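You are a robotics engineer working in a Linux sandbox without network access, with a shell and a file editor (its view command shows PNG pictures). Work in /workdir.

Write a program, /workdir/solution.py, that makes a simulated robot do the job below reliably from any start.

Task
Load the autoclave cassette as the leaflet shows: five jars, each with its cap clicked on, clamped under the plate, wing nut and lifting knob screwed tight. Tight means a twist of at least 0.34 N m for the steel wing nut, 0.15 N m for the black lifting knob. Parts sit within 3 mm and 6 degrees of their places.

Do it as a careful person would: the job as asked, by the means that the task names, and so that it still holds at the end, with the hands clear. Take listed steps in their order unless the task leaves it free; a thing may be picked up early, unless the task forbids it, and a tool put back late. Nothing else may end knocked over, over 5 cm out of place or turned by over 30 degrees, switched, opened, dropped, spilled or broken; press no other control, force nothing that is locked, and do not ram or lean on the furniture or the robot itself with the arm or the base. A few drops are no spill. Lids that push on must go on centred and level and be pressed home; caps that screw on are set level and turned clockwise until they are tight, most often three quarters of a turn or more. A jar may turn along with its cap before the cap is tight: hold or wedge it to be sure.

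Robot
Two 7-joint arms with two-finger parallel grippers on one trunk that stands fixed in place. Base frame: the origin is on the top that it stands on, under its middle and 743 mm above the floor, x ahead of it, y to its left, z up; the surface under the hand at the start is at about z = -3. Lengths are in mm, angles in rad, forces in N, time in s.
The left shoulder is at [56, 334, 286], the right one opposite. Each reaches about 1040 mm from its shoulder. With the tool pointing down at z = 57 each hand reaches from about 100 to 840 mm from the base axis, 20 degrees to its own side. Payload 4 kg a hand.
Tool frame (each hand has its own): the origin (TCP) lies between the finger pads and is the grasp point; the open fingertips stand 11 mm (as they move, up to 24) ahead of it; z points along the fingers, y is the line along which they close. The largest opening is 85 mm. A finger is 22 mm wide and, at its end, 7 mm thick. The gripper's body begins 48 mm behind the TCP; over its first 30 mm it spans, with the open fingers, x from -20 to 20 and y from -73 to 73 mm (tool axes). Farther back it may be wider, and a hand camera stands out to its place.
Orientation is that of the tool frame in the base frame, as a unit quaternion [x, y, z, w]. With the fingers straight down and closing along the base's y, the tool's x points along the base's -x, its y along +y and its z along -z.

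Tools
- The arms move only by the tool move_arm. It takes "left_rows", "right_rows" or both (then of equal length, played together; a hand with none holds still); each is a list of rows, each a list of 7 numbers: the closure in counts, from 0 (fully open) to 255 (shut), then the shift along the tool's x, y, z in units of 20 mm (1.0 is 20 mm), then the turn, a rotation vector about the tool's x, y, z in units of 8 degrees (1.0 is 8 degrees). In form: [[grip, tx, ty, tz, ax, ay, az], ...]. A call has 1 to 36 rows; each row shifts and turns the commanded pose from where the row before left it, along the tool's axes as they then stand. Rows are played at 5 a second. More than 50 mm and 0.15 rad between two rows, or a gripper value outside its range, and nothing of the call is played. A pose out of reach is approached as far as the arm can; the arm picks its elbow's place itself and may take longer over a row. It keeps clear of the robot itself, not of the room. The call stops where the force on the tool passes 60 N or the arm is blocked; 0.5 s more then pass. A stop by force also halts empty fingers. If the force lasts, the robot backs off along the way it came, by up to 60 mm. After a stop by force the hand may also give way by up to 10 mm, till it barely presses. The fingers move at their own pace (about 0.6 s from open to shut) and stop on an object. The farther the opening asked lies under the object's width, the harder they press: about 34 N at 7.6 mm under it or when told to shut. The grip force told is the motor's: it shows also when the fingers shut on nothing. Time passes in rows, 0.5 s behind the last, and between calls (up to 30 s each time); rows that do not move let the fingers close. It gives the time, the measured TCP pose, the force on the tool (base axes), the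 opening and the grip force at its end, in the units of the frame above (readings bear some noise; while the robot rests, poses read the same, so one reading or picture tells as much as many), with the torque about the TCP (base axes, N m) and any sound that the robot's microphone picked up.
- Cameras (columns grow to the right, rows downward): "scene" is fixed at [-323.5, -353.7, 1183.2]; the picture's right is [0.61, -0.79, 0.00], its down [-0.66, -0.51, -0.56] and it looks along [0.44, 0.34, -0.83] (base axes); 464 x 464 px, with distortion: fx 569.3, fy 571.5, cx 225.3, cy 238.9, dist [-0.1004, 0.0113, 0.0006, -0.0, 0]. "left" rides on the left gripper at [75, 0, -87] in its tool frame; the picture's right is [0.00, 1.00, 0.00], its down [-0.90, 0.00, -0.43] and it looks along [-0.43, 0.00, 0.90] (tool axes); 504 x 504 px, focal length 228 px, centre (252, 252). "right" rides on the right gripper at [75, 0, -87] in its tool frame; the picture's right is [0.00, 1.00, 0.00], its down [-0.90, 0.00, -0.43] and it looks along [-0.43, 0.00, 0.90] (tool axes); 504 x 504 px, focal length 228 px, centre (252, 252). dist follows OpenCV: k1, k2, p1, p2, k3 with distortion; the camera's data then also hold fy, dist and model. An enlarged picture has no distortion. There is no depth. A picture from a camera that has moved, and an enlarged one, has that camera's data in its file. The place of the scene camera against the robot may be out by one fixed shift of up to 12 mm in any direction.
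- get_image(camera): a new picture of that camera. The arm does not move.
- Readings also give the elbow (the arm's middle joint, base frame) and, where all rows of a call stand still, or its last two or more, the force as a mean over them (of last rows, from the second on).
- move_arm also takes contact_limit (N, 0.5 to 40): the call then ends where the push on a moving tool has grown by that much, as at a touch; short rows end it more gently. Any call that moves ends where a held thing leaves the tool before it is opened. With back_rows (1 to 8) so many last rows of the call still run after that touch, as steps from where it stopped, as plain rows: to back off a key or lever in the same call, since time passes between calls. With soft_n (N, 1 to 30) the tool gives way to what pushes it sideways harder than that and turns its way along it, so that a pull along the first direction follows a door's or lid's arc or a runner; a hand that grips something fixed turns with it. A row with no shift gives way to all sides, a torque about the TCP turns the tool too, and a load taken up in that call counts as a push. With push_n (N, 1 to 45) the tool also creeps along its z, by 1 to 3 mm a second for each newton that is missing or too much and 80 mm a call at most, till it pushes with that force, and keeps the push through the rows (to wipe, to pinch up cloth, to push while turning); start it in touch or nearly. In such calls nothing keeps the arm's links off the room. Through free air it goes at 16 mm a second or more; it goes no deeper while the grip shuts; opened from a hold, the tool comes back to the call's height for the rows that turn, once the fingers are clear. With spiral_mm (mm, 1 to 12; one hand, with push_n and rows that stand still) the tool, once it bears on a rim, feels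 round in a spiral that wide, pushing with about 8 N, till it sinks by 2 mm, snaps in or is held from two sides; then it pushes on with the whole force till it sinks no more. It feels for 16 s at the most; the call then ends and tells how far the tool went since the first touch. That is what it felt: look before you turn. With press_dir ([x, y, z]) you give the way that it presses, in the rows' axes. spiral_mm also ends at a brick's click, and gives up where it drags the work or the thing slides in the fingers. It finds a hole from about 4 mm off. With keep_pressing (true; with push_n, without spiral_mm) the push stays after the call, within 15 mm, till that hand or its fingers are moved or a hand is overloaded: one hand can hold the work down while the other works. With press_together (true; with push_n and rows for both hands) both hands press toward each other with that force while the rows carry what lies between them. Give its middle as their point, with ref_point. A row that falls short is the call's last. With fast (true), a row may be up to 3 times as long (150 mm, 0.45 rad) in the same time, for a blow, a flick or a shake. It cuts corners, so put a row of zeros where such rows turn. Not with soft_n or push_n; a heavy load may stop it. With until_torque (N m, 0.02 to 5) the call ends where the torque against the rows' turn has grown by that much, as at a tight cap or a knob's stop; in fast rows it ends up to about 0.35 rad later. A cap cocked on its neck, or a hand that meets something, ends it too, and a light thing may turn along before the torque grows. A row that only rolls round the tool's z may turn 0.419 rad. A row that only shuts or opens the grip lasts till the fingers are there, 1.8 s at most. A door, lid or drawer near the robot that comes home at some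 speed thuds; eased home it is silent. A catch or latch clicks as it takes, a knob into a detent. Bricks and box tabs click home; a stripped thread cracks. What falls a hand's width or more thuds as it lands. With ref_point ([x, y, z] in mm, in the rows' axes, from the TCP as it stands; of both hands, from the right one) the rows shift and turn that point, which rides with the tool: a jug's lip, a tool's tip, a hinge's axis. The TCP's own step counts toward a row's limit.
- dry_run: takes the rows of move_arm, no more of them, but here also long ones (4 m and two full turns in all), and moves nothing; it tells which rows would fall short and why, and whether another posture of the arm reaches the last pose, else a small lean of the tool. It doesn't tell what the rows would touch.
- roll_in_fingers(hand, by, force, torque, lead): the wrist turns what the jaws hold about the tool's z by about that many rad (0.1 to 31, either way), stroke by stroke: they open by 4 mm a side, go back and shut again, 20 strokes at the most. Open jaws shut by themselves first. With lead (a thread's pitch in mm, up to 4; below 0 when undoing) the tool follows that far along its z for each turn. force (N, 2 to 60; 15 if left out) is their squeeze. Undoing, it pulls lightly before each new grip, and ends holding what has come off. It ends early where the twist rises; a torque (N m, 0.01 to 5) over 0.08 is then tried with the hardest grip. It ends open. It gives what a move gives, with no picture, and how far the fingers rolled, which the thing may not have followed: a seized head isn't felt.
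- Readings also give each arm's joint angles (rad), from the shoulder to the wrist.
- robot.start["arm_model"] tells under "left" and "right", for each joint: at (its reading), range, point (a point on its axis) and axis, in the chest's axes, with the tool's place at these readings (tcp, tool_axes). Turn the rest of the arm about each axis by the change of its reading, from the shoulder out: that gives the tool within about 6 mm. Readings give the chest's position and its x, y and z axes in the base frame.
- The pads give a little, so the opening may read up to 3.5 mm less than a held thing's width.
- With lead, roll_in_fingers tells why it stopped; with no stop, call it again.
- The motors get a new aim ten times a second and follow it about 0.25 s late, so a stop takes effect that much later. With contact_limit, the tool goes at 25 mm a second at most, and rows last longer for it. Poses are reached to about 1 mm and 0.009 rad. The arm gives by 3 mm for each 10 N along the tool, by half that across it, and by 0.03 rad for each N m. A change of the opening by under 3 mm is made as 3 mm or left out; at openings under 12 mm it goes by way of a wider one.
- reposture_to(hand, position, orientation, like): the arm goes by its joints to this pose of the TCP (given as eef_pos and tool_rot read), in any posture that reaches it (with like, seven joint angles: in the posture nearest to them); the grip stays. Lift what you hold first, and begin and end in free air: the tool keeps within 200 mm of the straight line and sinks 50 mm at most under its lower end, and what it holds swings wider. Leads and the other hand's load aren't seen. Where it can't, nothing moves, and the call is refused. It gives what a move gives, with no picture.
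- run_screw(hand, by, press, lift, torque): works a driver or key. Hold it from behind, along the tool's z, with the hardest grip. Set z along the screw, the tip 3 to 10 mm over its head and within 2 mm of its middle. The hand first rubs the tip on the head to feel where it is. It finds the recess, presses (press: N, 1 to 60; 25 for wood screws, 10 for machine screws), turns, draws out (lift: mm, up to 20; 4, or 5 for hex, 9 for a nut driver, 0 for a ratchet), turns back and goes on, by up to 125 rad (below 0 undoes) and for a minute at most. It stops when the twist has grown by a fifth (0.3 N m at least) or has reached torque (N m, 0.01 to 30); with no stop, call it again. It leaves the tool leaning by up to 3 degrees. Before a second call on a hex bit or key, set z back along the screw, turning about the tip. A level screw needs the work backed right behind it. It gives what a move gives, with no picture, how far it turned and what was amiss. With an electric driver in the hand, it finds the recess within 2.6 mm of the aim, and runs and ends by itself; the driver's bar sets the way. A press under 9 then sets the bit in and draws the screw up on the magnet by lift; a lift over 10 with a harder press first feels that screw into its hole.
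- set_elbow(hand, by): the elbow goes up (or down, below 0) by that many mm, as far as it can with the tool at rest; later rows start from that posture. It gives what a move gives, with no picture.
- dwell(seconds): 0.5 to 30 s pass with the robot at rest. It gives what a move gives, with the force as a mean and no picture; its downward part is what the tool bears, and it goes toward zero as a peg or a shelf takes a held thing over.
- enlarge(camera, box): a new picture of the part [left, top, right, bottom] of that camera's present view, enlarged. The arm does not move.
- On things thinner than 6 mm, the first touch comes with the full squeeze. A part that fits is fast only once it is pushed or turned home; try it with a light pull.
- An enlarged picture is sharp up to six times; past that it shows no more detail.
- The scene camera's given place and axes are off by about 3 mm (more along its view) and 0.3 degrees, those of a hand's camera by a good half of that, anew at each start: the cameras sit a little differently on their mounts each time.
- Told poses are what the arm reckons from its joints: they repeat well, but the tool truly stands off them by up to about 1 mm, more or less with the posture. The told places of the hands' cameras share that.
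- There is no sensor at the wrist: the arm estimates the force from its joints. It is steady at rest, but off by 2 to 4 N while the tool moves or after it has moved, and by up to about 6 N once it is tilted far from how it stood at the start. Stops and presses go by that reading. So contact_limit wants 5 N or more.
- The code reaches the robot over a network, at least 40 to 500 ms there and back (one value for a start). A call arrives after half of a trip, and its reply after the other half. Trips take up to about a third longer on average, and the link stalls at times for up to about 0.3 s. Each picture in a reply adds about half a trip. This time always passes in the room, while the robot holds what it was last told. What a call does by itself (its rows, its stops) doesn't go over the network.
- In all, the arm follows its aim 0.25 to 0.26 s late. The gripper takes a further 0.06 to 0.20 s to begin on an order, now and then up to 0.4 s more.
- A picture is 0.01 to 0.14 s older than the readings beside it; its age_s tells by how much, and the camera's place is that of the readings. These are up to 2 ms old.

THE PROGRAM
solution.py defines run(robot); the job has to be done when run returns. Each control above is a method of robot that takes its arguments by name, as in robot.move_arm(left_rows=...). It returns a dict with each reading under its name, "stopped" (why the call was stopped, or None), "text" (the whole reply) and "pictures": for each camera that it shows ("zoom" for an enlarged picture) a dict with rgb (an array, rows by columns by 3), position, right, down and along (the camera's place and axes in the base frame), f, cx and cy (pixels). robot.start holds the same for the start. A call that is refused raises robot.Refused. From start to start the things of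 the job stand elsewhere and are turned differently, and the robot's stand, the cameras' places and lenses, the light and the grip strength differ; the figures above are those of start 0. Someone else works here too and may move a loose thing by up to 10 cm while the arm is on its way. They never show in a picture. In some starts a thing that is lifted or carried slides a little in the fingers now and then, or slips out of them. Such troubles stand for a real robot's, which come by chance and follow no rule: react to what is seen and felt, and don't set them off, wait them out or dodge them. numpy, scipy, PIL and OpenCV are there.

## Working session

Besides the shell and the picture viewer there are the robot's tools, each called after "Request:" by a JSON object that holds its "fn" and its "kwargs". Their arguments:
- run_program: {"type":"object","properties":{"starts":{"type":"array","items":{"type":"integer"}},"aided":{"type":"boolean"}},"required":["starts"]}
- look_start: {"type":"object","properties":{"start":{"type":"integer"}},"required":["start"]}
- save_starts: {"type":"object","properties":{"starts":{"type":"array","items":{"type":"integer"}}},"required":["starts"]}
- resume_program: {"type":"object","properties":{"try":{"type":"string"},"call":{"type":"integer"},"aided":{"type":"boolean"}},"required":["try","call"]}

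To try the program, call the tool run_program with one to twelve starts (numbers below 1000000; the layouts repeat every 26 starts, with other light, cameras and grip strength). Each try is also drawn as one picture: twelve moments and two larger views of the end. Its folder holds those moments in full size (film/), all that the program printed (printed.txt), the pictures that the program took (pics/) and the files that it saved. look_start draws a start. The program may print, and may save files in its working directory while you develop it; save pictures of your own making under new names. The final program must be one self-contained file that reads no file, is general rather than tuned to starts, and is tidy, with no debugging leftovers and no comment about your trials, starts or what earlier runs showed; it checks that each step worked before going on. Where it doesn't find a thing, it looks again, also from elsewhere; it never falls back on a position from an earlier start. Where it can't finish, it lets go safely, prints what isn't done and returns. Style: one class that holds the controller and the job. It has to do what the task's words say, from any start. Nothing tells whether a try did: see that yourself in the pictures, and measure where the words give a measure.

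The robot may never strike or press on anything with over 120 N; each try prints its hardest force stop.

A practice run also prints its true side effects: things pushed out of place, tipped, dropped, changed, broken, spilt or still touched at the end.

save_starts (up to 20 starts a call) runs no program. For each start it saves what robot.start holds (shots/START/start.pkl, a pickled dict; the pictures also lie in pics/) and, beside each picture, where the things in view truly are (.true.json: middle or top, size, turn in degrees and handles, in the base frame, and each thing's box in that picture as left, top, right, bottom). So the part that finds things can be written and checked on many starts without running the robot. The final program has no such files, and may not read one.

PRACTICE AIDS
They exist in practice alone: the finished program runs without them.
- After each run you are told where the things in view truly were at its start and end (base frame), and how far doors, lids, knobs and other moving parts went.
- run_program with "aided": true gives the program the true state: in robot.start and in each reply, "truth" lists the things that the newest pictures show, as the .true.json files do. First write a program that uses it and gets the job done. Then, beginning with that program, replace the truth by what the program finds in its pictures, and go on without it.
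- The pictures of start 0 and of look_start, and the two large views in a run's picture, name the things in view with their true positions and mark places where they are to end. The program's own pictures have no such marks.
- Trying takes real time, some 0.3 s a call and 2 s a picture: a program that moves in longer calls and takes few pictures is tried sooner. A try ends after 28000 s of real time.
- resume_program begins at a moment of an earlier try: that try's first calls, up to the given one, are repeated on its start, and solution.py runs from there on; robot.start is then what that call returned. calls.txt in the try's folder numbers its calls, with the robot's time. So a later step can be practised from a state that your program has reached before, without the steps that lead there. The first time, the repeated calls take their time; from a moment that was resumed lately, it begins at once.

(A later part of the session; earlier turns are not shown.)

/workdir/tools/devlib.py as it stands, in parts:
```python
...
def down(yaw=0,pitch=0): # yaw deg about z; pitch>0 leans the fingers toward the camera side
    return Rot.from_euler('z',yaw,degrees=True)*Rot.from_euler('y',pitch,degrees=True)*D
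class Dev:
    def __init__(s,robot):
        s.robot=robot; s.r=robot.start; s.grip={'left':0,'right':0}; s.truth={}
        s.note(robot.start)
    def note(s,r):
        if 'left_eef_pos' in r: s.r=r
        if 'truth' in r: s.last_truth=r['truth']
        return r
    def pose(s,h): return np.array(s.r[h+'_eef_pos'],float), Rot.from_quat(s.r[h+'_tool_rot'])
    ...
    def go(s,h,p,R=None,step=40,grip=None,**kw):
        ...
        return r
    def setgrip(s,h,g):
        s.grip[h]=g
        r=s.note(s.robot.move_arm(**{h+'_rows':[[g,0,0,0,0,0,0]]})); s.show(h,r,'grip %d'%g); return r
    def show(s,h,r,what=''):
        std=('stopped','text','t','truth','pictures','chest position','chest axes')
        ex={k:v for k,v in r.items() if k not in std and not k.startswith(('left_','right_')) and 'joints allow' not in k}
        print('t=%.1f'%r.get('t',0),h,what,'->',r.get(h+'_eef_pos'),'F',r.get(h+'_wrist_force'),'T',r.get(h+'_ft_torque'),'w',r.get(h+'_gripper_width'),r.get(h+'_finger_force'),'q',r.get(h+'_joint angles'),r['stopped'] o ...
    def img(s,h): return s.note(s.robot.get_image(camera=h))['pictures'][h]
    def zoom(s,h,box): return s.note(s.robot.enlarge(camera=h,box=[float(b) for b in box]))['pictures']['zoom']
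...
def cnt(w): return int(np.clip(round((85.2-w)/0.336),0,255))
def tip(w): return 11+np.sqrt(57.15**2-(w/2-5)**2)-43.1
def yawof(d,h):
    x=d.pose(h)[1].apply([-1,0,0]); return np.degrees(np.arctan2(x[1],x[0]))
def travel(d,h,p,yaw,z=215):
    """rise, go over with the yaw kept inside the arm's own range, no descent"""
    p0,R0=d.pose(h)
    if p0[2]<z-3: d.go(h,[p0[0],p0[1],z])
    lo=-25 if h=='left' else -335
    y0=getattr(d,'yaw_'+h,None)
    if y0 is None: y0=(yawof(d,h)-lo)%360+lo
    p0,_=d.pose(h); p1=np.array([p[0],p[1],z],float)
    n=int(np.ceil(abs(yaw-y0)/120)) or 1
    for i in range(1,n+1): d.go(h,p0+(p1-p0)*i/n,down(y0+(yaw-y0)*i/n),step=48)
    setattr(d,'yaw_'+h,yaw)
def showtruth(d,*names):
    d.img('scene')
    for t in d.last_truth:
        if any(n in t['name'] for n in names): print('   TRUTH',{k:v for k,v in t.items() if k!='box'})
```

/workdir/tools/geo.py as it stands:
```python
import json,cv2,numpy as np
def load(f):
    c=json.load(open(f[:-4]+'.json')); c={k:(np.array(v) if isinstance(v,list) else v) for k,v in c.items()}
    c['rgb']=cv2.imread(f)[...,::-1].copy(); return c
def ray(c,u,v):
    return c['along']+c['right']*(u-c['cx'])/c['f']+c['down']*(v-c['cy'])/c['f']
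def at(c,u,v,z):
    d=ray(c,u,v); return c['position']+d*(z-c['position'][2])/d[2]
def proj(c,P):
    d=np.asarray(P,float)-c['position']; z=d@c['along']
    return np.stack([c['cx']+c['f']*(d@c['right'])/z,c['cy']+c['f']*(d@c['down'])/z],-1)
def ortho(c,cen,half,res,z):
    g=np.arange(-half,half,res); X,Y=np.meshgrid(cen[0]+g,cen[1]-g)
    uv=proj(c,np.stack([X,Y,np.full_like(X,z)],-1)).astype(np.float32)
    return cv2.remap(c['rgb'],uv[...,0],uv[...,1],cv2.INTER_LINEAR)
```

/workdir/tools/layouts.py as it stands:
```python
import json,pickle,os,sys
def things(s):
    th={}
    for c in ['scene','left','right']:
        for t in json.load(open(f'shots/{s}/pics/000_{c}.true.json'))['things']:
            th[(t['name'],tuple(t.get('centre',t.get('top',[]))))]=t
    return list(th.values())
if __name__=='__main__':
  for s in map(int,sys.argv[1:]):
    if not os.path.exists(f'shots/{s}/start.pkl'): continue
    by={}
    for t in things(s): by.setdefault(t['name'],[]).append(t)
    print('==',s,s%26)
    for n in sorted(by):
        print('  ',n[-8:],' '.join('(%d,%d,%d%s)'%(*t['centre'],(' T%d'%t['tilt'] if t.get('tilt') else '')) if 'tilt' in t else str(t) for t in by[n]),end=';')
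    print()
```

```bash
cd /workdir
cat > solution.py <<'E'
import sys; sys.path.insert(0,'/workdir/tools')
from devlib import *
def run(robot):
    d=Dev(robot); h='left'
    R=down(120); p=np.array([364,-36,250.])
    d.go('right',[420,-400,280])
    d.note(robot.reposture_to(hand=h,position=list(p),orientation=list(R.as_quat())))
    def err(tag):
        a,b=d.pose(h); print(tag,'t',d.r['t'],np.round(a-p,1),np.round(np.degrees((b*R.inv()).as_rotvec()),2),d.r[h+'_wrist_force'])
    err('repost')
    def step(dp,n=1,tail=0,**kw):
        nonlocal p
        v=R.inv().apply(np.array(dp,float)/n)/20
        d.note(robot.move_arm(left_rows=[[0,*map(float,v),0,0,0]]*n+[[0]*7]*tail,**kw)); p=p+dp; err('step %s n%d tail%d'%(dp,n,tail))
    def dw(s): d.note(robot.dwell(seconds=s)); err('   dwell')
    dw(.5);dw(1)
    step([100,0,0],3); dw(.5); dw(.5);dw(1); dw(2)
    step([-100,0,0],3); dw(.5); dw(.5);dw(1)
    step([0,0,-60],2); dw(.5); dw(.5);dw(1)
    step([0,0,60],2,3); dw(.5)
    step([0,0,-60],10); dw(.5)
    for i in range(5): step([0.3,0,0])
    for i in range(5): step([-0.3,0,0])
    for i in range(5): step([0,0.5,0])
    for i in range(5): step([0,-0.5,0])
    step([0,0,-10],10,contact_limit=8)
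    step([0,0,-10],10)
    step([0,0,20],2)
    # elbow swivel data
    for P,yw in [([300,0,60+150],120),([550,-50,200],150),([200,0,200],60),([330,330,200],150),([250,520,200],150),([500,500,330],150),([60,620,200],200)]:
        d.note(robot.reposture_to(hand=h,position=P,orientation=list(down(yw).as_quat()))); print(P,yw,d.r['left_joint angles'],d.r['left_elbow'],d.r['t'])
E
```

```text
(no output)
```

Request:
{"fn": "run_program", "kwargs": {"starts": [16], "aided": true}}

```text
start 16: the program ran to its end; ended at 77 s after 51 calls; force stops 0; side effects: none; picture: runs/009_start16/film.png
truly, at the start (base frame, mm): steel cassette base middle [364.0, -36.0, 69.0], turned -89.0 degrees; squash paste jar middle [420.0, 322.0, 41.0], turned -179.0 degrees; squash paste jar middle [316.0, 116.0, 41.0], turned 83.0 degrees; squash paste jar middle [394.0, 119.0, 41.0], turned -154.0 degrees; squash paste jar middle [528.0, -48.0, 33.0], turned 105.0 degrees; squash paste jar middle [230.0, 203.0, 41.0], turned -156.0 degrees; clamping plate middle [419.0, -278.0, 16.0], turned -91.0 degrees; red buffer ring middle [256.0, -464.0, 4.0], turned -154.0 degrees; gold press-on cap middle [122.0, 82.0, 4.0], turned -36.0 degrees; gold press-on cap middle [495.0, 318.0, 12.0], turned 178.0 degrees; gold press-on cap middle [388.0, 411.0, 4.0], turned 47.0 degrees; gold press-on cap middle [257.0, 328.0, 12.0], turned -73.0 degrees; gold press-on cap middle [162.0, -12.0, 4.0], turned -88.0 degrees; steel wing nut middle [149.0, -395.0, 8.0], turned 106.0 degrees; black lifting knob middle [265.0, -173.0, 20.0], turned -74.0 degrees; cassette leaflet middle [660.0, 243.0, 131.0], turned -88.0 degrees
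truly, at the end (base frame, mm): steel cassette base middle [364.0, -36.0, 69.0], turned -89.0 degrees; squash paste jar middle [420.0, 322.0, 41.0], turned -179.0 degrees; squash paste jar middle [316.0, 116.0, 41.0], turned 83.0 degrees; squash paste jar middle [394.0, 119.0, 41.0], turned -154.0 degrees; squash paste jar middle [528.0, -48.0, 33.0], turned 105.0 degrees; squash paste jar middle [230.0, 203.0, 41.0], turned -156.0 degrees; clamping plate middle [419.0, -278.0, 16.0], turned -91.0 degrees; red buffer ring middle [256.0, -464.0, 4.0], turned -154.0 degrees; gold press-on cap middle [122.0, 82.0, 4.0], turned -36.0 degrees; gold press-on cap middle [495.0, 318.0, 12.0], turned 178.0 degrees; gold press-on cap middle [388.0, 411.0, 4.0], turned 47.0 degrees; gold press-on cap middle [257.0, 328.0, 12.0], turned -73.0 degrees; gold press-on cap middle [162.0, -12.0, 4.0], turned -88.0 degrees; steel wing nut middle [149.0, -395.0, 8.0], turned 106.0 degrees; black lifting knob middle [265.0, -173.0, 20.0], turned -74.0 degrees; pink balsam middle [448.0, -640.0, 234.0], turned 91.0 degrees
[0.3, 0, 0] n1 tail0 t 37.7 [-0.1  0.4  0.1] [ 0.1  -0.06 -0.  ] [-0.8, 1.9, 0.3]
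step [0.3, 0, 0] n1 tail0 t 38.5 [-0.4  0.4  0.1] [ 0.1  -0.06 -0.  ] [-0.9, 1.7, 0.5]
step [0.3, 0, 0] n1 tail0 t 39.3 [-0.7  0.4  0.1] [ 0.1  -0.06 -0.  ] [-0.8, 1.8, 0.4]
step [-0.3, 0, 0] n1 tail0 t 40.1 [-0.4  0.4  0.1] [ 0.1  -0.06 -0.  ] [-0.8, 1.7, 0.4]
step [-0.3, 0, 0] n1 tail0 t 41.0 [-0.1  0.4  0.1] [ 0.1  -0.06 -0.  ] [-0.9, 1.8, 0.4]
step [-0.3, 0, 0] n1 tail0 t 41.8 [0.2 0.4 0.1] [ 0.1  -0.06 -0.  ] [-0.9, 1.7, 0.2]
step [-0.3, 0, 0] n1 tail0 t 42.6 [-0.4 -0.3  0. ] [ 0.1  -0.06 -0.  ] [-0.5, 2.9, 0.5]
step [-0.3, 0, 0] n1 tail0 t 43.4 [ 0.  -0.2  0. ] [ 0.1  -0.06 -0.  ] [-0.5, 3.0, 0.5]
step [0, 0.5, 0] n1 tail0 t 44.2 [ 0.  -0.7  0. ] [ 0.1  -0.06 -0.  ] [-0.5, 3.0, 0.4]
step [0, 0.5, 0] n1 tail0 t 45.0 [-0.6 -0.4  0. ] [ 0.1  -0.06 -0.  ] [-0.7, 2.7, 0.3]
step [0, 0.5, 0] n1 tail0 t 45.8 [ 0.4 -0.2  0. ] [ 0.1  -0.06 -0.  ] [-0.7, 2.8, 0.8]
step [0, 0.5, 0] n1 tail0 t 46.6 [-0.5  0.1 -0.4] [ 0.06  0.1  -0.  ] [-0.1, 2.9, 0.7]
step [0, 0.5, 0] n1 tail0 t 47.4 [-0.5 -0.5 -0.1] [ 0.1  -0.06 -0.  ] [-0.1, 2.5, 0.8]
step [0, -0.5, 0] n1 tail0 t 48.2 [-0.5  0.  -0.2] [ 0.1  -0.06 -0.  ] [-0.1, 2.5, 0.7]
step [0, -0.5, 0] n1 tail0 t 49.0 [ 0.  -0.4  0. ] [ 0.1  -0.06 -0.  ] [-0.5, 3.2, 1.0]
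step [0, -0.5, 0] n1 tail0 t 49.9 [ 0.   0.1 -0.1] [ 0.1  -0.06 -0.  ] [-0.5, 3.2, 0.8]
step [0, -0.5, 0] n1 tail0 t 50.7 [-0.5  0.   0. ] [ 0.1  -0.06 -0.1 ] [0.4, 3.8, 0.2]
step [0, -0.5, 0] n1 tail0 t 51.5 [ 0.  -0.2 -0.2] [ 0.1  -0.06 -0.  ] [0.2, 4.0, -0.2]
step [0, 0, -10] n10 tail0 t 54.1 [ 0.1  0.3 -0.5] [ 0.1  -0.06 -0.  ] [0.0, 2.2, 1.0]
step [0, 0, -10] n10 tail0 t 56.7 [0.4 0.4 0.3] [ 0.1  -0.06 -0.  ] [-0.7, 1.9, 2.1]
step [0, 0, 20] n2 tail0 t 57.7 [0.3 0.  0.2] [ 0.1  -0.06 -0.  ] [-0.4, 0.3, -2.0]
[300, 0, 210] 120 [1.197, 0.339, 0.34, 1.791, -0.129, 1.03, 0.239] [117.0, 199.9, 682.1] 59.0
[550, -50, 200] 150 [0.695, 0.829, 0.089, 0.934, -0.063, 1.377, -0.099] [302.1, 134.9, 570.1] 62.0
[200, 0, 200] 60 [1.047, 0.253, -0.154, 1.946, 0.054, 0.942, 0.871] [117.0, 241.7, 693.1] 65.6
[330, 330, 200] 150 [0.363, 0.049, 0.394, 2.199, -0.031, 0.897, 0.574] [83.9, 327.1, 705.9] 68.0
[250, 520, 200] 150 [-0.274, 0.047, 0.548, 2.204, -0.037, 0.899, 1.37] [81.0, 341.9, 705.9] 71.1
[500, 500, 330] 150 [-0.393, 0.389, -0.035, 1.295, 0.016, 1.456, 0.883] [205.1, 396.0, 675.1] 74.2
[60, 620, 200] 200 [-1.183, 0.099, 0.44, 2.149, -0.063, 0.904, 1.311] [71.2, 373.2, 704.1] 77.1
```

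```bash
cd /workdir; cat $(ls -d runs/* | tail -1)/printed.txt | head -42
```

```text
t=1.7 right go [ 420 -400  280] -> [419.7, -401.0, 280.1] F [0.8, 0.1, 1.8] T [0.03, 0.26, -0.01] w 85.2 0.0 q [-0.946, 0.298, -0.96, 1.735, 0.255, 1.241, 3.065]  
repost t 8.6 [ 0.1  0.2 -0.3] [ 0.16  0.04 -0.1 ] [0.5, 2.7, -1.2]
   dwell t 9.7 [0.1 0.2 0.2] [ 0.16  0.04 -0.1 ] [0.5, 2.5, -1.1]
   dwell t 11.3 [0.1 0.2 0.2] [ 0.16  0.04 -0.1 ] [0.6, 2.5, -1.0]
step [100, 0, 0] n3 tail0 t 12.5 [1.1 0.  0. ] [ 0.27  0.24 -0.1 ] [0.2, 4.9, -0.8]
   dwell t 13.6 [0.5 0.2 0. ] [ 0.16  0.04 -0.1 ] [0.1, 4.2, -1.0]
   dwell t 14.7 [ 0.5  0.1 -0.1] [ 0.16  0.04 -0.1 ] [-0.1, 4.1, -1.0]
   dwell t 16.3 [ 0.5  0.1 -0.1] [ 0.16  0.04 -0.1 ] [0.0, 4.1, -1.1]
   dwell t 18.9 [ 0.5  0.1 -0.1] [ 0.16  0.04 -0.1 ] [0.0, 4.3, -1.1]
step [-100, 0, 0] n3 tail0 t 20.3 [-0.8  0.3  0. ] [-0.02 -0.26 -0.  ] [0.8, 1.4, 0.1]
   dwell t 21.4 [-0.2  0.4 -0.3] [ 0.04 -0.16 -0.  ] [0.6, 1.3, -0.5]
   dwell t 22.5 [-0.2  0.4 -0.3] [ 0.04 -0.16 -0.  ] [0.6, 1.3, -0.5]
   dwell t 24.1 [-0.2  0.4 -0.3] [ 0.04 -0.16 -0.  ] [0.5, 1.3, -0.4]
step [0, 0, -60] n2 tail0 t 25.1 [ 0.  -0.4 -0.2] [ 0.1  -0.06 -0.  ] [0.3, 2.8, 0.0]
   dwell t 26.2 [ 0.  -0.3  0.2] [ 0.1  -0.06 -0.  ] [0.1, 2.7, 0.1]
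   dwell t 27.3 [-0.1 -0.3  0.1] [ 0.1  -0.06 -0.  ] [0.2, 2.8, 0.1]
   dwell t 28.9 [-0.1 -0.3  0.1] [ 0.1  -0.06 -0.  ] [0.2, 2.7, 0.2]
step [0, 0, 60] n2 tail3 t 30.5 [-0.3  0.1 -0.1] [ 0.1  -0.06 -0.  ] [-0.2, 1.8, -3.0]
   dwell t 31.6 [-0.4  0.1 -0.2] [ 0.1  -0.06 -0.  ] [-0.3, 1.6, -3.0]
step [0, 0, -60] n10 tail0 t 34.2 [ 0.   0.  -0.4] [-0. -0. -0.] [-0.5, 2.3, 0.9]
   dwell t 35.3 [ 0.   0.  -0.1] [ 0.1  -0.06 -0.  ] [-0.6, 2.2, 0.8]
step [0.3, 0, 0] n1 tail0 t 36.1 [-0.3  0.  -0.1] [ 0.1  -0.06 -0.  ] [-0.5, 2.1, 0.8]
step [0.3, 0, 0] n1 tail0 t 36.9 [-0.6  0.  -0.1] [ 0.1  -0.06 -0.  ] [-0.6, 2.2, 0.8]
step [0.3, 0, 0] n1 tail0 t 37.7 [-0.1  0.4  0.1] [ 0.1  -0.06 -0.  ] [-0.8, 1.9, 0.3]
step [0.3, 0, 0] n1 tail0 t 38.5 [-0.4  0.4  0.1] [ 0.1  -0.06 -0.  ] [-0.9, 1.7, 0.5]
step [0.3, 0, 0] n1 tail0 t 39.3 [-0.7  0.4  0.1] [ 0.1  -0.06 -0.  ] [-0.8, 1.8, 0.4]
step [-0.3, 0, 0] n1 tail0 t 40.1 [-0.4  0.4  0.1] [ 0.1  -0.06 -0.  ] [-0.8, 1.7, 0.4]
step [-0.3, 0, 0] n1 tail0 t 41.0 [-0.1  0.4  0.1] [ 0.1  -0.06 -0.  ] [-0.9, 1.8, 0.4]
step [-0.3, 0, 0] n1 tail0 t 41.8 [0.2 0.4 0.1] [ 0.1  -0.06 -0.  ] [-0.9, 1.7, 0.2]
step [-0.3, 0, 0] n1 tail0 t 42.6 [-0.4 -0.3  0. ] [ 0.1  -0.06 -0.  ] [-0.5, 2.9, 0.5]
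step [-0.3, 0, 0] n1 tail0 t 43.4 [ 0.  -0.2  0. ] [ 0.1  -0.06 -0.  ] [-0.5, 3.0, 0.5]
step [0, 0.5, 0] n1 tail0 t 44.2 [ 0.  -0.7  0. ] [ 0.1  -0.06 -0.  ] [-0.5, 3.0, 0.4]
step [0, 0.5, 0] n1 tail0 t 45.0 [-0.6 -0.4  0. ] [ 0.1  -0.06 -0.  ] [-0.7, 2.7, 0.3]
step [0, 0.5, 0] n1 tail0 t 45.8 [ 0.4 -0.2  0. ] [ 0.1  -0.06 -0.  ] [-0.7, 2.8, 0.8]
step [0, 0.5, 0] n1 tail0 t 46.6 [-0.5  0.1 -0.4] [ 0.06  0.1  -0.  ] [-0.1, 2.9, 0.7]
step [0, 0.5, 0] n1 tail0 t 47.4 [-0.5 -0.5 -0.1] [ 0.1  -0.06 -0.  ] [-0.1, 2.5, 0.8]
step [0, -0.5, 0] n1 tail0 t 48.2 [-0.5  0.  -0.2] [ 0.1  -0.06 -0.  ] [-0.1, 2.5, 0.7]
step [0, -0.5, 0] n1 tail0 t 49.0 [ 0.  -0.4  0. ] [ 0.1  -0.06 -0.  ] [-0.5, 3.2, 1.0]
step [0, -0.5, 0] n1 tail0 t 49.9 [ 0.   0.1 -0.1] [ 0.1  -0.06 -0.  ] [-0.5, 3.2, 0.8]
step [0, -0.5, 0] n1 tail0 t 50.7 [-0.5  0.   0. ] [ 0.1  -0.06 -0.1 ] [0.4, 3.8, 0.2]
step [0, -0.5, 0] n1 tail0 t 51.5 [ 0.  -0.2 -0.2] [ 0.1  -0.06 -0.  ] [0.2, 4.0, -0.2]
step [0, 0, -10] n10 tail0 t 54.1 [ 0.1  0.3 -0.5] [ 0.1  -0.06 -0.  ] [0.0, 2.2, 1.0]
```

```bash
cd /workdir
cat >> tools/geo.py <<'E'
def projd(c,P):
    d=np.asarray(P,float)-c['position']; z=d@c['along']; x=(d@c['right'])/z; y=(d@c['down'])/z
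    if 'dist' in c:
        k1,k2,p1,p2,k3=c['dist']; r2=x*x+y*y; r2=np.minimum(r2,3); s=1+k1*r2+k2*r2*r2+k3*r2**3
        x,y=x*s+2*p1*x*y+p2*(r2+2*x*x), y*s+p1*(r2+2*y*y)+2*p2*x*y
    uv=np.stack([c['cx']+c['f']*x,c['cy']+c.get('fy',c['f'])*y],-1); uv[z<1]=-1
    return uv
def topview(c,z=0,x=(-250,1000),y=(-850,850),res=2.5):
    X,Y=np.meshgrid(np.arange(x[1],x[0],-res),np.arange(y[1],y[0],-res),indexing='ij')
    uv=projd(c,np.stack([X,Y,np.full_like(X,z)],-1)).astype(np.float32)
    return cv2.remap(c['rgb'],uv[...,0],uv[...,1],cv2.INTER_LINEAR)
E
python3 - <<'E'
import sys; sys.path.insert(0,'tools')
from geo import *; from montage import montage
ims=[];L=[]
for s in [12,4,3,16,7,20]:
    c=load(f'shots/{s}/pics/000_scene.png'); t=topview(c)[...,::-1].copy()
    for x in range(-200,1000,200): cv2.line(t,(0,int((1000-x)/2.5)),(680,int((1000-x)/2.5)),(255,255,0),1)
    for y in range(-800,850,200): cv2.line(t,(int((850-y)/2.5),0),(int((850-y)/2.5),500),(255,255,0) if y else (0,0,255),1)
    ims.append(t)
cv2.imwrite('out/m1.png',np.vstack([np.hstack(ims[:2]),np.hstack(ims[2:4]),np.hstack(ims[4:])]))
import json,glob
for f in sorted(glob.glob('shots/*/pics/*.true.json')):
    for t in json.load(open(f))['things']:
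        if not any(k in t['name'] for k in ['jar','cap','ring','nut','knob','plate','cassette']): print(f[6:9],t['name'],t['centre'],t.get('size'))
E
```

```text
23/ yellow t-shirt [633.0, -429.0, 33.0] None
23/ yellow t-shirt [633.0, -429.0, 33.0] None
23/ yellow t-shirt [633.0, -429.0, 33.0] None
```

View /workdir/out/m1.png

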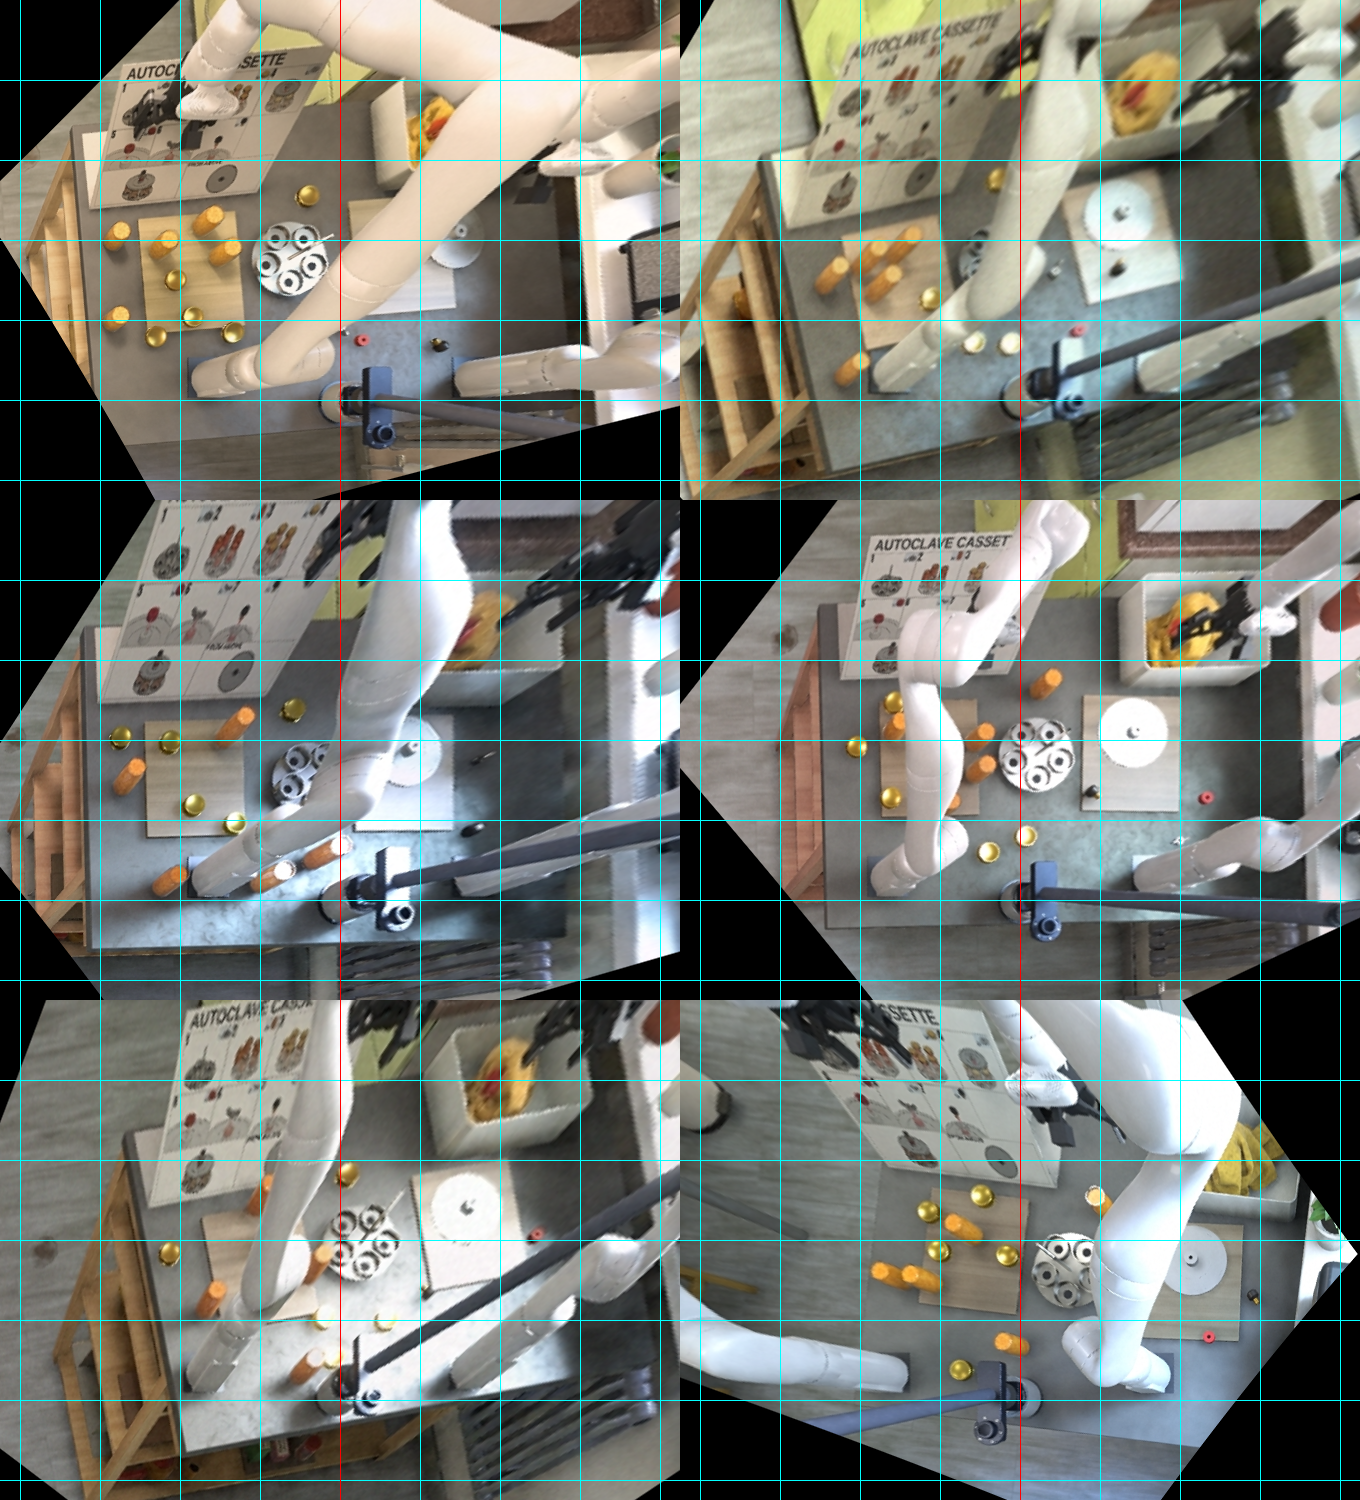

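```bash
cd /workdir; python3 - <<'E'
import sys,os; sys.path.insert(0,'tools')
from layouts import things; import numpy as np
rel={}
for s in list(range(26))+[27,34,43,53]:
    if not os.path.exists(f'shots/{s}/start.pkl'): continue
    T=things(s); g=lambda n:[t for t in T if n in t['name']]
    b=g('base')[0]; a=np.radians(b['yaw']+90); R=np.array([[np.cos(a),np.sin(a)],[-np.sin(a),np.cos(a)]])
    f=lambda t:R@(np.array(t['centre'][:2])-b['centre'][:2])
    print(s,'Z',b['foot_top_z'][0],b['centre'][:2],b['yaw'],*[f"{n[:5]} {np.round(f(t))} {t['yaw']-b['yaw']:.0f}" for n in ['leaflet','parts board','jar board','plate'] for t in g(n)])
    for n in ['paste jar','cap','ring','nut','knob']:
        for t in g(n):
            if 'board' not in t['name']: rel.setdefault(n,[]).append(np.r_[f(t),np.hypot(*f(t)),np.hypot(t['centre'][0]-60,abs(t['centre'][1])-330),np.hypot(*t['centre'][:2]),t['centre'][:2]])
for n,v in rel.items(): print(n,'x,y,dist cassette,dist arm base,dist mast,X,Y',np.round(np.min(v,0)),np.round(np.max(v,0)))
E
```

```text
0 Z -3.0 [328.0, 1.0] -103.0 jar b [ 11. 287.] 3 plate [  92. -239.] 3
2 Z -4.0 [354.0, 22.0] -89.0 leafl [273. 335.] 1 parts [  -3. -236.] 1 plate [  47. -235.] 1
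3 Z -4.0 [301.0, 88.0] -84.0 leafl [333. 284.] -4 parts [  -4. -242.] -6 plate [  46. -246.] -6
4 Z -7.0 [334.0, 74.0] -77.0 leafl [296. 269.] 0 plate [  44. -322.] 1
5 Z -3.0 [362.0, 70.0] -99.0 leafl [237. 362.] 10 plate [ 100. -237.] 10
6 Z -1.0 [319.0, -17.0] -89.0 parts [   9. -269.] 0 plate [  59. -270.] 0
7 Z 0.0 [372.0, -52.0] -79.0 leafl [290. 281.] -1 plate [  29. -275.] 8
8 Z -6.0 [367.0, 79.0] -87.0 jar b [ -9. 255.] 5 plate [  31. -286.] 9
9 Z -5.0 [289.0, -32.0] -89.0 leafl [291. 299.] 0 plate [  31. -220.] 176
10 Z -8.0 [331.0, 5.0] -91.0 leafl [291. 296.] 0 jar b [ -1. 263.] 0 plate [  44. -342.] 178
11 Z -9.0 [383.0, -16.0] -86.0 leafl [246. 306.] -3 plate [  14. -347.] 181
12 Z -3.0 [359.0, 136.0] -91.0 leafl [239. 298.] 7 plate [  70. -411.] 172
13 Z -6.0 [363.0, 8.0] -73.0 leafl [321. 290.] -5 plate [  31. -247.] -5
14 Z -6.0 [401.0, -30.0] -77.0 leafl [284. 283.] -2 jar b [ -7. 259.] -2 plate [  32. -203.] 84
15 Z -7.0 [367.0, -53.0] -79.0 parts [  -3. -255.] 2 plate [  47. -254.] 2
16 Z -2.0 [364.0, -36.0] -89.0 leafl [301. 274.] 1 plate [  51. -243.] -2
17 Z -7.0 [336.0, 83.0] -103.0 parts [  28. -256.] 5 jar b [-17. 296.] 8 plate [  73. -327.] 257
18 Z -2.0 [337.0, -26.0] -113.0 leafl [204. 340.] 18 plate [ 113. -254.] 14
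19 Z -4.0 [308.0, -82.0] -91.0 leafl [311. 316.] 1 jar b [ 27. 268.] -2 plate [  72. -250.] 2
20 Z -1.0 [316.0, -130.0] -96.0 leafl [303. 271.] -1 parts [   7. -301.] 4 plate [  57. -298.] 4
21 Z -2.0 [359.0, 100.0] -84.0 leafl [264. 274.] 1 plate [  37. -373.] 259
22 Z -4.0 [323.0, 91.0] -92.0 jar b [ 34. 256.] -2 plate [  36. -312.] 267
23 Z -3.0 [359.0, -61.0] -91.0 parts [   1. -257.] -2 plate [  44. -298.] 101
24 Z -2.0 [359.0, 38.0] -110.0 leafl [220. 343.] 8 plate [  42. -210.] 94
25 Z -7.0 [276.0, -26.0] -84.0 leafl [340. 251.] -4 plate [  51. -334.] 180
27 Z -3.0 [373.0, -81.0] -98.0 jar b [ -4. 274.] -1 plate [  38. -280.] -1
34 Z -6.0 [367.0, 79.0] -87.0 leafl [291. 302.] 1 plate [  31. -286.] 9
43 Z -7.0 [336.0, 83.0] -103.0 leafl [252. 308.] 4 plate [  73. -327.] 257
53 Z -3.0 [373.0, -81.0] -98.0 leafl [282. 284.] -4 plate [  38. -280.] -1
paste jar x,y,dist cassette,dist arm base,dist mast,X,Y [-345. -124.  141.  113.  108.   38. -219.] [220. 496. 501. 614. 754. 586. 575.]
cap x,y,dist cassette,dist arm base,dist mast,X,Y [-305.  -87.  148.  100.   94.    7. -136.] [208. 492. 500. 589. 692. 564. 566.]
ring x,y,dist cassette,dist arm base,dist mast,X,Y [-252. -448.  126.   80.  141.   88. -491.] [ 15. -86. 464. 393. 626. 388.   0.]
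nut x,y,dist cassette,dist arm base,dist mast,X,Y [-247. -434.  150.  110.  102.   91. -490.] [  17. -103.  458.  403.  598.  463.    5.]
knob x,y,dist cassette,dist arm base,dist mast,X,Y [-239. -461.  169.   61.   93.   63. -586.] [  71. -101.  461.  352.  637.  411.  -23.]
```

```bash
cd /workdir
python3 - <<'E'
s=open('tools/devlib.py').read()
s=s.replace("s.note(robot.start)\n","s.note(robot.start); s.aim={h:s.pose(h) for h in ('left','right')}\n")
a=s.index("    def go(");b=s.index("    def setgrip")
s=s[:a]+'''    def go(s,h,p,R=None,step=40,grip=None,quiet=True,tail=0,**kw):
        if grip is not None: s.grip[h]=grip
        if R is None: R=s.aim[h][1]
        p=np.array(p,float); p0=s.aim[h][0]
        rows=s.rows(h,p,R,step,p0R0=s.aim[h])+[[s.grip[h]]+[0]*6]*tail
        for i in range(0,len(rows),36):
            r=s.note(s.robot.move_arm(**{h+'_rows':rows[i:i+36]},**kw))
            odd=r['stopped'] or any('reach' in k or k=='heard' for k in r)
            if odd or not quiet: s.show(h,r,'go %s'%np.round(p,1))
            if r['stopped']: break
        s.aim[h]=(p,R); m,Rm=s.pose(h)
        if r['stopped'] and 'line' in r['stopped'] and np.linalg.norm(p-p0)>1:
            u=(p-p0)/np.linalg.norm(p-p0); s.aim[h]=(p0+u*((m-p0)@u),R)
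        elif r['stopped'] or any('out of reach' in k for k in r): s.aim[h]=(m,Rm)
        return r
    def sync(s,h): s.aim[h]=s.pose(h)
'''+s[b:]
s=s.replace("s.show(h,r,'grip %d'%g); return r","return r")
a=s.index("    def show(");b=s.index("    def img")
s=s[:a]+'''    def show(s,h,r,what=''):
        std=('stopped','text','t','truth','pictures','chest position','chest axes')
        ex={k:v for k,v in r.items() if k not in std and not k.startswith(('left_','right_','stopped')) and 'joints allow' not in k}
        print('t=%.0f'%r.get('t',0),h[0],what,'->',r.get(h+'_eef_pos'),'F',r.get(h+'_wrist_force'),'Tz',r.get(h+'_ft_torque')[2],'w',r.get(h+'_gripper_width'),r.get(h+'_finger_force'),'q7',r.get(h+'_joint angles')[6],(r['stopped'] or '')[:70],ex or '')
'''+s[b:]
a=s.index("def travel");b=s.index("def showtruth")
s=s[:a]+'''def az(h,p): return np.degrees(np.arctan2(p[1]-(330 if h=='left' else -330),p[0]-60))
def travel(d,h,p,yaw,z=200,pitch=0,flip=False):
    p0,R0=d.aim[h]
    if p0[2]<z-1: d.go(h,[p0[0],p0[1],z])
    p0,R0=d.aim[h]; p1=np.array([p[0],p[1],z],float)
    q7=d.r[h+'_joint angles'][6]*(1 if h=='left' else -1)
    psi0=(yawof(d,h)-az(h,p0))%360
    if psi0-(180-np.degrees(q7))>180: psi0-=360
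    if psi0-(180-np.degrees(q7))<-180: psi0+=360
    psi=(yaw-az(h,p))%360
    if flip and abs(psi-180)>90: psi=(psi+180)%360
    y0=psi0+az(h,p0); y1=psi+az(h,p)
    n=int(np.ceil(abs(y1-y0)/120)) or 1
    for i in range(1,n+1): d.go(h,p0+(p1-p0)*i/n,down(y0+(y1-y0)*i/n,pitch*i/n),step=48)
'''+s[b:]
s=s.replace("print('   TRUTH',{k:v for k,v in t.items() if k!='box'})","print('   TRUTH',{k:v for k,v in t.items() if k not in('box','size')})")
open('tools/devlib.py','w').write(s)
E
cat > solution.py <<'E'
import sys; sys.path.insert(0,'/workdir/tools')
from devlib import *
def run(robot):
    d=Dev(robot); Z=-2; C=np.array([364.5,-36.5]); ang=[-179+72*k for k in range(5)]
    pk=[C+60*np.array([np.cos(np.radians(a)),np.sin(np.radians(a))]) for a in ang]
    h='left'
    travel(d,'right',(380,-400),200,z=280)
    def near(name,xy):
        d.img(h); return min(d.things(name),key=lambda t:np.hypot(*(np.array(t['centre'][:2])-xy)))
    def pick(name,xy,yw,wopen,dz,g):
        for k in range(3):
            d.grip[h]=cnt(wopen); travel(d,h,xy,yw,flip=True)
            t=near(name,xy); xy=t['centre'][:2]
            d.go(h,[*xy,200]); d.go(h,[*xy,t['foot_top_z'][0]+dz],step=30,tail=2); d.setgrip(h,g); d.show(h,d.r,'gripped '+name)
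            r=d.go(h,[*xy,200])
            if not r['stopped']: return
    def pyaw(p,a):
        for k in (0,20,-20,40,-40,60,-60):
            if abs((a+180+k-az(h,p))%360-180)<150: return a+180+k
    for (x,y,yw),p,a in zip([(420,322,90),(316,116,180),(394,119,180),(528,-48,180),(230,203,120)],pk,ang):
        pick('squash',(x,y),yw,72,66,255)
        travel(d,h,p,pyaw(p,a)); d.go(h,[*p,Z+110],tail=2)
        d.go(h,[*p,Z+60],step=4,contact_limit=8); d.setgrip(h,cnt(60)); d.go(h,[*p,150])
    for (x,y,yw),p,a in zip([(495,318,90),(388,411,180),(122,82,90),(162,-12,90),(257,328,0)],pk,ang):
        if x==257:
            d.go(h,[*d.aim[h][0][:2],250]); travel(d,h,(350,550),200,z=250); h='right'; yw=250
        pick('cap',(x,y),yw,66,tip(50)+2.5,cnt(46))
        travel(d,h,p,pyaw(p,a)); d.go(h,[*p,110],tail=2)
        d.go(h,[*p,88],step=2,contact_limit=15); d.setgrip(h,cnt(62)); d.go(h,[*p,150])
    showtruth(d,'jar','base','cap')
    pick('plate',(419,-278),180,50,4+tip(30)+2,255)
    d.img(h)
    travel(d,h,C,230); d.go(h,[*C,Z+142+40],tail=2); d.img(h)
    d.go(h,[*C,Z+100],step=3,contact_limit=8,quiet=False)
    showtruth(d,'plate','base')
E
```

```text
(no output)
```

Request:
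{"fn": "run_program", "kwargs": {"starts": [16], "aided": true}}

```text
start 16: the program ran to its end; ended at 241 s after 142 calls; force stops 0; side effects: ac plate is still touched; picture: runs/010_start16/film.png
truly, at the start (base frame, mm): steel cassette base middle [364.0, -36.0, 69.0], turned -89.0 degrees; squash paste jar middle [420.0, 322.0, 41.0], turned -179.0 degrees; squash paste jar middle [316.0, 116.0, 41.0], turned 83.0 degrees; squash paste jar middle [394.0, 119.0, 41.0], turned -154.0 degrees; squash paste jar middle [528.0, -48.0, 33.0], turned 105.0 degrees; squash paste jar middle [230.0, 203.0, 41.0], turned -156.0 degrees; clamping plate middle [419.0, -278.0, 16.0], turned -91.0 degrees; red buffer ring middle [256.0, -464.0, 4.0], turned -154.0 degrees; gold press-on cap middle [122.0, 82.0, 4.0], turned -36.0 degrees; gold press-on cap middle [495.0, 318.0, 12.0], turned 178.0 degrees; gold press-on cap middle [388.0, 411.0, 4.0], turned 47.0 degrees; gold press-on cap middle [257.0, 328.0, 12.0], turned -73.0 degrees; gold press-on cap middle [162.0, -12.0, 4.0], turned -88.0 degrees; steel wing nut middle [149.0, -395.0, 8.0], turned 106.0 degrees; black lifting knob middle [265.0, -173.0, 20.0], turned -74.0 degrees; cassette leaflet middle [660.0, 243.0, 131.0], turned -88.0 degrees
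truly, at the end (base frame, mm): steel cassette base middle [364.0, -36.0, 69.0], turned -89.0 degrees; squash paste jar middle [305.0, -38.0, 45.0], turned 93.0 degrees; squash paste jar middle [347.0, -94.0, 45.0], turned -23.0 degrees; squash paste jar middle [413.0, -71.0, 45.0], turned 171.0 degrees; squash paste jar middle [412.0, -1.0, 45.0], turned 142.0 degrees; squash paste jar middle [345.0, 22.0, 45.0], turned -10.0 degrees; clamping plate middle [365.0, -36.0, 93.0], turned -41.0 degrees; red buffer ring middle [256.0, -464.0, 4.0], turned -154.0 degrees; gold press-on cap middle [413.0, -71.0, 78.0], turned 19.0 degrees; gold press-on cap middle [305.0, -38.0, 78.0], turned 89.0 degrees; gold press-on cap middle [347.0, -94.0, 78.0], turned -60.0 degrees; gold press-on cap middle [345.0, 22.0, 78.0], turned -33.0 degrees; gold press-on cap middle [412.0, -1.0, 78.0], turned 39.0 degrees; steel wing nut middle [149.0, -395.0, 8.0], turned 106.0 degrees; black lifting knob middle [267.0, -175.0, 20.0], turned -39.0 degrees; cassette parts board middle [369.0, -277.0, 2.0], turned -91.0 degrees
35  
t=193 l go [ 4.124e+02 -4.000e-01  8.800e+01] -> [412.3, 0.8, 95.9] F [-0.2, 1.3, 1.8] Tz -0.04 w 52.4 54.1 q7 -0.485 stopped in row 11 (left hand): the force on the tool changed by as muc {'heard': 'snap'}
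t=208 r gripped cap -> [256.3, 327.6, 31.1] F [0.3, -0.5, -0.3] Tz 0.12 w 52.0 54.1 q7 -0.269  
t=218 r go [345.   20.2  88. ] -> [345.2, 21.2, 97.4] F [-0.2, -0.3, 0.7] Tz 0.05 w 52.0 54.2 q7 0.433 stopped in row 11 (right hand): the force on the tool changed by as mu {'heard': 'snap'}
   TRUTH {'name': 'steel cassette base', 'centre': [364.0, -36.0, 69.0], 'yaw': -89.0, 'tilt': 0, 'foot_top_z': [-2.0, 140.0]}
   TRUTH {'name': 'squash paste jar', 'centre': [305.0, -38.0, 45.0], 'yaw': 93.0, 'tilt': 0, 'foot_top_z': [10.0, 80.0]}
   TRUTH {'name': 'squash paste jar', 'centre': [347.0, -94.0, 45.0], 'yaw': -23.0, 'tilt': 0, 'foot_top_z': [10.0, 80.0]}
   TRUTH {'name': 'squash paste jar', 'centre': [413.0, -71.0, 45.0], 'yaw': 171.0, 'tilt': 0, 'foot_top_z': [10.0, 80.0]}
   TRUTH {'name': 'squash paste jar', 'centre': [412.0, -1.0, 45.0], 'yaw': 142.0, 'tilt': 0, 'foot_top_z': [10.0, 80.0]}
   TRUTH {'name': 'squash paste jar', 'centre': [345.0, 22.0, 45.0], 'yaw': -10.0, 'tilt': 0, 'foot_top_z': [10.0, 80.0]}
   TRUTH {'name': 'gold press-on cap', 'centre': [413.0, -71.0, 78.0], 'yaw': 19.0, 'tilt': 0, 'foot_top_z': [72.0, 83.0]}
   TRUTH {'name': 'gold press-on cap', 'centre': [305.0, -38.0, 78.0], 'yaw': 89.0, 'tilt': 0, 'foot_top_z': [72.0, 83.0]}
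   TRUTH {'name': 'gold press-on cap', 'centre': [347.0, -94.0, 78.0], 'yaw': -60.0, 'tilt': 0, 'foot_top_z': [72.0, 83.0]}
   TRUTH {'name': 'gold press-on cap', 'centre': [345.0, 22.0, 78.0], 'yaw': -33.0, 'tilt': 0, 'foot_top_z': [72.0, 83.0]}
   TRUTH {'name': 'gold press-on cap', 'centre': [412.0, -1.0, 78.0], 'yaw': 39.0, 'tilt': 0, 'foot_top_z': [72.0, 83.0]}
   TRUTH {'name': 'paste jar board', 'centre': [359.0, 229.0, 2.0], 'yaw': -89.0, 'tilt': 0, 'foot_top_z': [-2.0, 6.0]}
t=230 r gripped plate -> [418.8, -277.4, 36.7] F [0.6, -0.3, -1.3] Tz -0.2 w 33.6 92.1 q7 -0.504  
t=241 r go [364.5 -36.5  98. ] -> [364.4, -36.1, 114.0] F [0.8, 0.0, -1.1] Tz -0.08 w 33.6 93.0 q7 -0.332 stopped in row 26 (right hand): the force on the tool changed by as mu 
   TRUTH {'name': 'steel cassette base', 'centre': [364.0, -36.0, 69.0], 'yaw': -89.0, 'tilt': 0, 'foot_top_z': [-2.0, 140.0]}
   TRUTH {'name': 'clamping plate', 'centre': [365.0, -36.0, 93.0], 'yaw': -41.0, 'tilt': 0, 'foot_top_z': [83.0, 103.0]}
```

```bash
cd /workdir; R=$(ls -d runs/* | tail -1); grep -v TRUTH $R/printed.txt | cut -c1-190; tail -3 $R/calls.txt
```

```text
t=14 l gripped squash -> [420.2, 322.4, 71.8] F [1.6, 2.5, 0.6] Tz 0.1 w 50.9 91.2 q7 0.979  
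t=23 l go [304.5 -37.5  58. ] -> [304.6, -37.3, 75.9] F [0.8, 2.9, -1.3] Tz 0.08 w 50.9 91.5 q7 1.384 stopped in row 11 (left hand): the force on the tool changed by as muc 
t=36 l gripped squash -> [316.0, 116.6, 72.0] F [0.9, 1.5, -0.7] Tz 0.16 w 50.4 91.3 q7 -0.979  
t=46 l go [347.  -93.9  58. ] -> [347.1, -93.7, 75.9] F [-0.7, 2.5, -2.0] Tz 0.1 w 50.4 92.3 q7 0.384 stopped in row 11 (left hand): the force on the tool changed by as muc 
t=57 l gripped squash -> [393.6, 119.1, 72.5] F [1.8, 3.3, 2.4] Tz 0.02 w 50.9 90.4 q7 -0.806  
t=65 l go [413.6 -70.9  58. ] -> [412.7, -70.5, 76.6] F [0.8, 1.8, -1.2] Tz 0.08 w 50.9 89.9 q7 -0.546 stopped in row 11 (left hand): the force on the tool changed by as muc 
t=75 l gripped squash -> [528.1, -47.9, 64.1] F [1.1, 2.2, -2.9] Tz 0.1 w 50.4 91.0 q7 -0.85  
t=82 l go [ 4.124e+02 -4.000e-01  5.800e+01] -> [411.6, 0.2, 76.5] F [0.6, 2.9, -1.5] Tz 0.04 w 50.4 90.6 q7 -1.52 stopped in row 10 (left hand): the force on the tool changed by as muc 
t=97 l gripped squash -> [231.1, 202.1, 72.8] F [-1.2, 2.6, 1.6] Tz 0.01 w 50.4 91.4 q7 1.934  
t=108 l go [345.   20.2  58. ] -> [344.9, 21.8, 77.2] F [-0.7, 4.6, 0.6] Tz 0.12 w 50.4 87.9 q7 -1.232 stopped in row 10 (left hand): the force on the tool changed by as muc 
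t=122 l gripped cap -> [493.7, 318.1, 30.3] F [-0.6, 2.9, 1.2] Tz 0.13 w 52.4 54.6 q7 2.349  
t=131 l go [304.5 -37.5  88. ] -> [304.5, -37.3, 96.2] F [-0.5, 3.3, 2.6] Tz 0.22 w 52.4 54.5 q7 2.597 stopped in row 11 (left hand): the force on the tool changed by as muc {'heard': 'snap'
t=144 l gripped cap -> [387.2, 411.3, 21.9] F [0.6, 2.4, 1.2] Tz 0.05 w 51.1 44.8 q7 1.421  
t=154 l go [347.  -93.9  88. ] -> [347.1, -93.5, 95.6] F [-2.3, 6.2, 16.8] Tz 0.19 w 51.1 44.4 q7 1.484  {'heard': 'snap'}
t=164 l gripped cap -> [121.5, 82.1, 21.5] F [1.5, 2.4, 1.0] Tz 0.08 w 52.0 54.8 q7 1.552  
t=173 l go [413.6 -70.9  88. ] -> [413.7, -70.8, 95.4] F [1.2, 2.0, 2.2] Tz 0.14 w 52.0 54.0 q7 0.496 stopped in row 11 (left hand): the force on the tool changed by as muc {'heard': 'snap'}
t=182 l gripped cap -> [161.9, -11.6, 22.0] F [1.0, 1.4, 0.2] Tz 0.1 w 52.4 54.6 q7 1.335  
t=193 l go [ 4.124e+02 -4.000e-01  8.800e+01] -> [412.3, 0.8, 95.9] F [-0.2, 1.3, 1.8] Tz -0.04 w 52.4 54.1 q7 -0.485 stopped in row 11 (left hand): the force on the tool changed by as muc {
t=208 r gripped cap -> [256.3, 327.6, 31.1] F [0.3, -0.5, -0.3] Tz 0.12 w 52.0 54.1 q7 -0.269  
t=218 r go [345.   20.2  88. ] -> [345.2, 21.2, 97.4] F [-0.2, -0.3, 0.7] Tz 0.05 w 52.0 54.2 q7 0.433 stopped in row 11 (right hand): the force on the tool changed by as mu {'heard': 'snap'
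t=230 r gripped plate -> [418.8, -277.4, 36.7] F [0.6, -0.3, -1.3] Tz -0.2 w 33.6 92.1 q7 -0.504  
t=241 r go [364.5 -36.5  98. ] -> [364.4, -36.1, 114.0] F [0.8, 0.0, -1.1] Tz -0.08 w 33.6 93.0 q7 -0.332 stopped in row 26 (right hand): the force on the tool changed by as mu 
140 235.4 s get_image
141 241.2 s move_arm
142 241.3 s get_image
```

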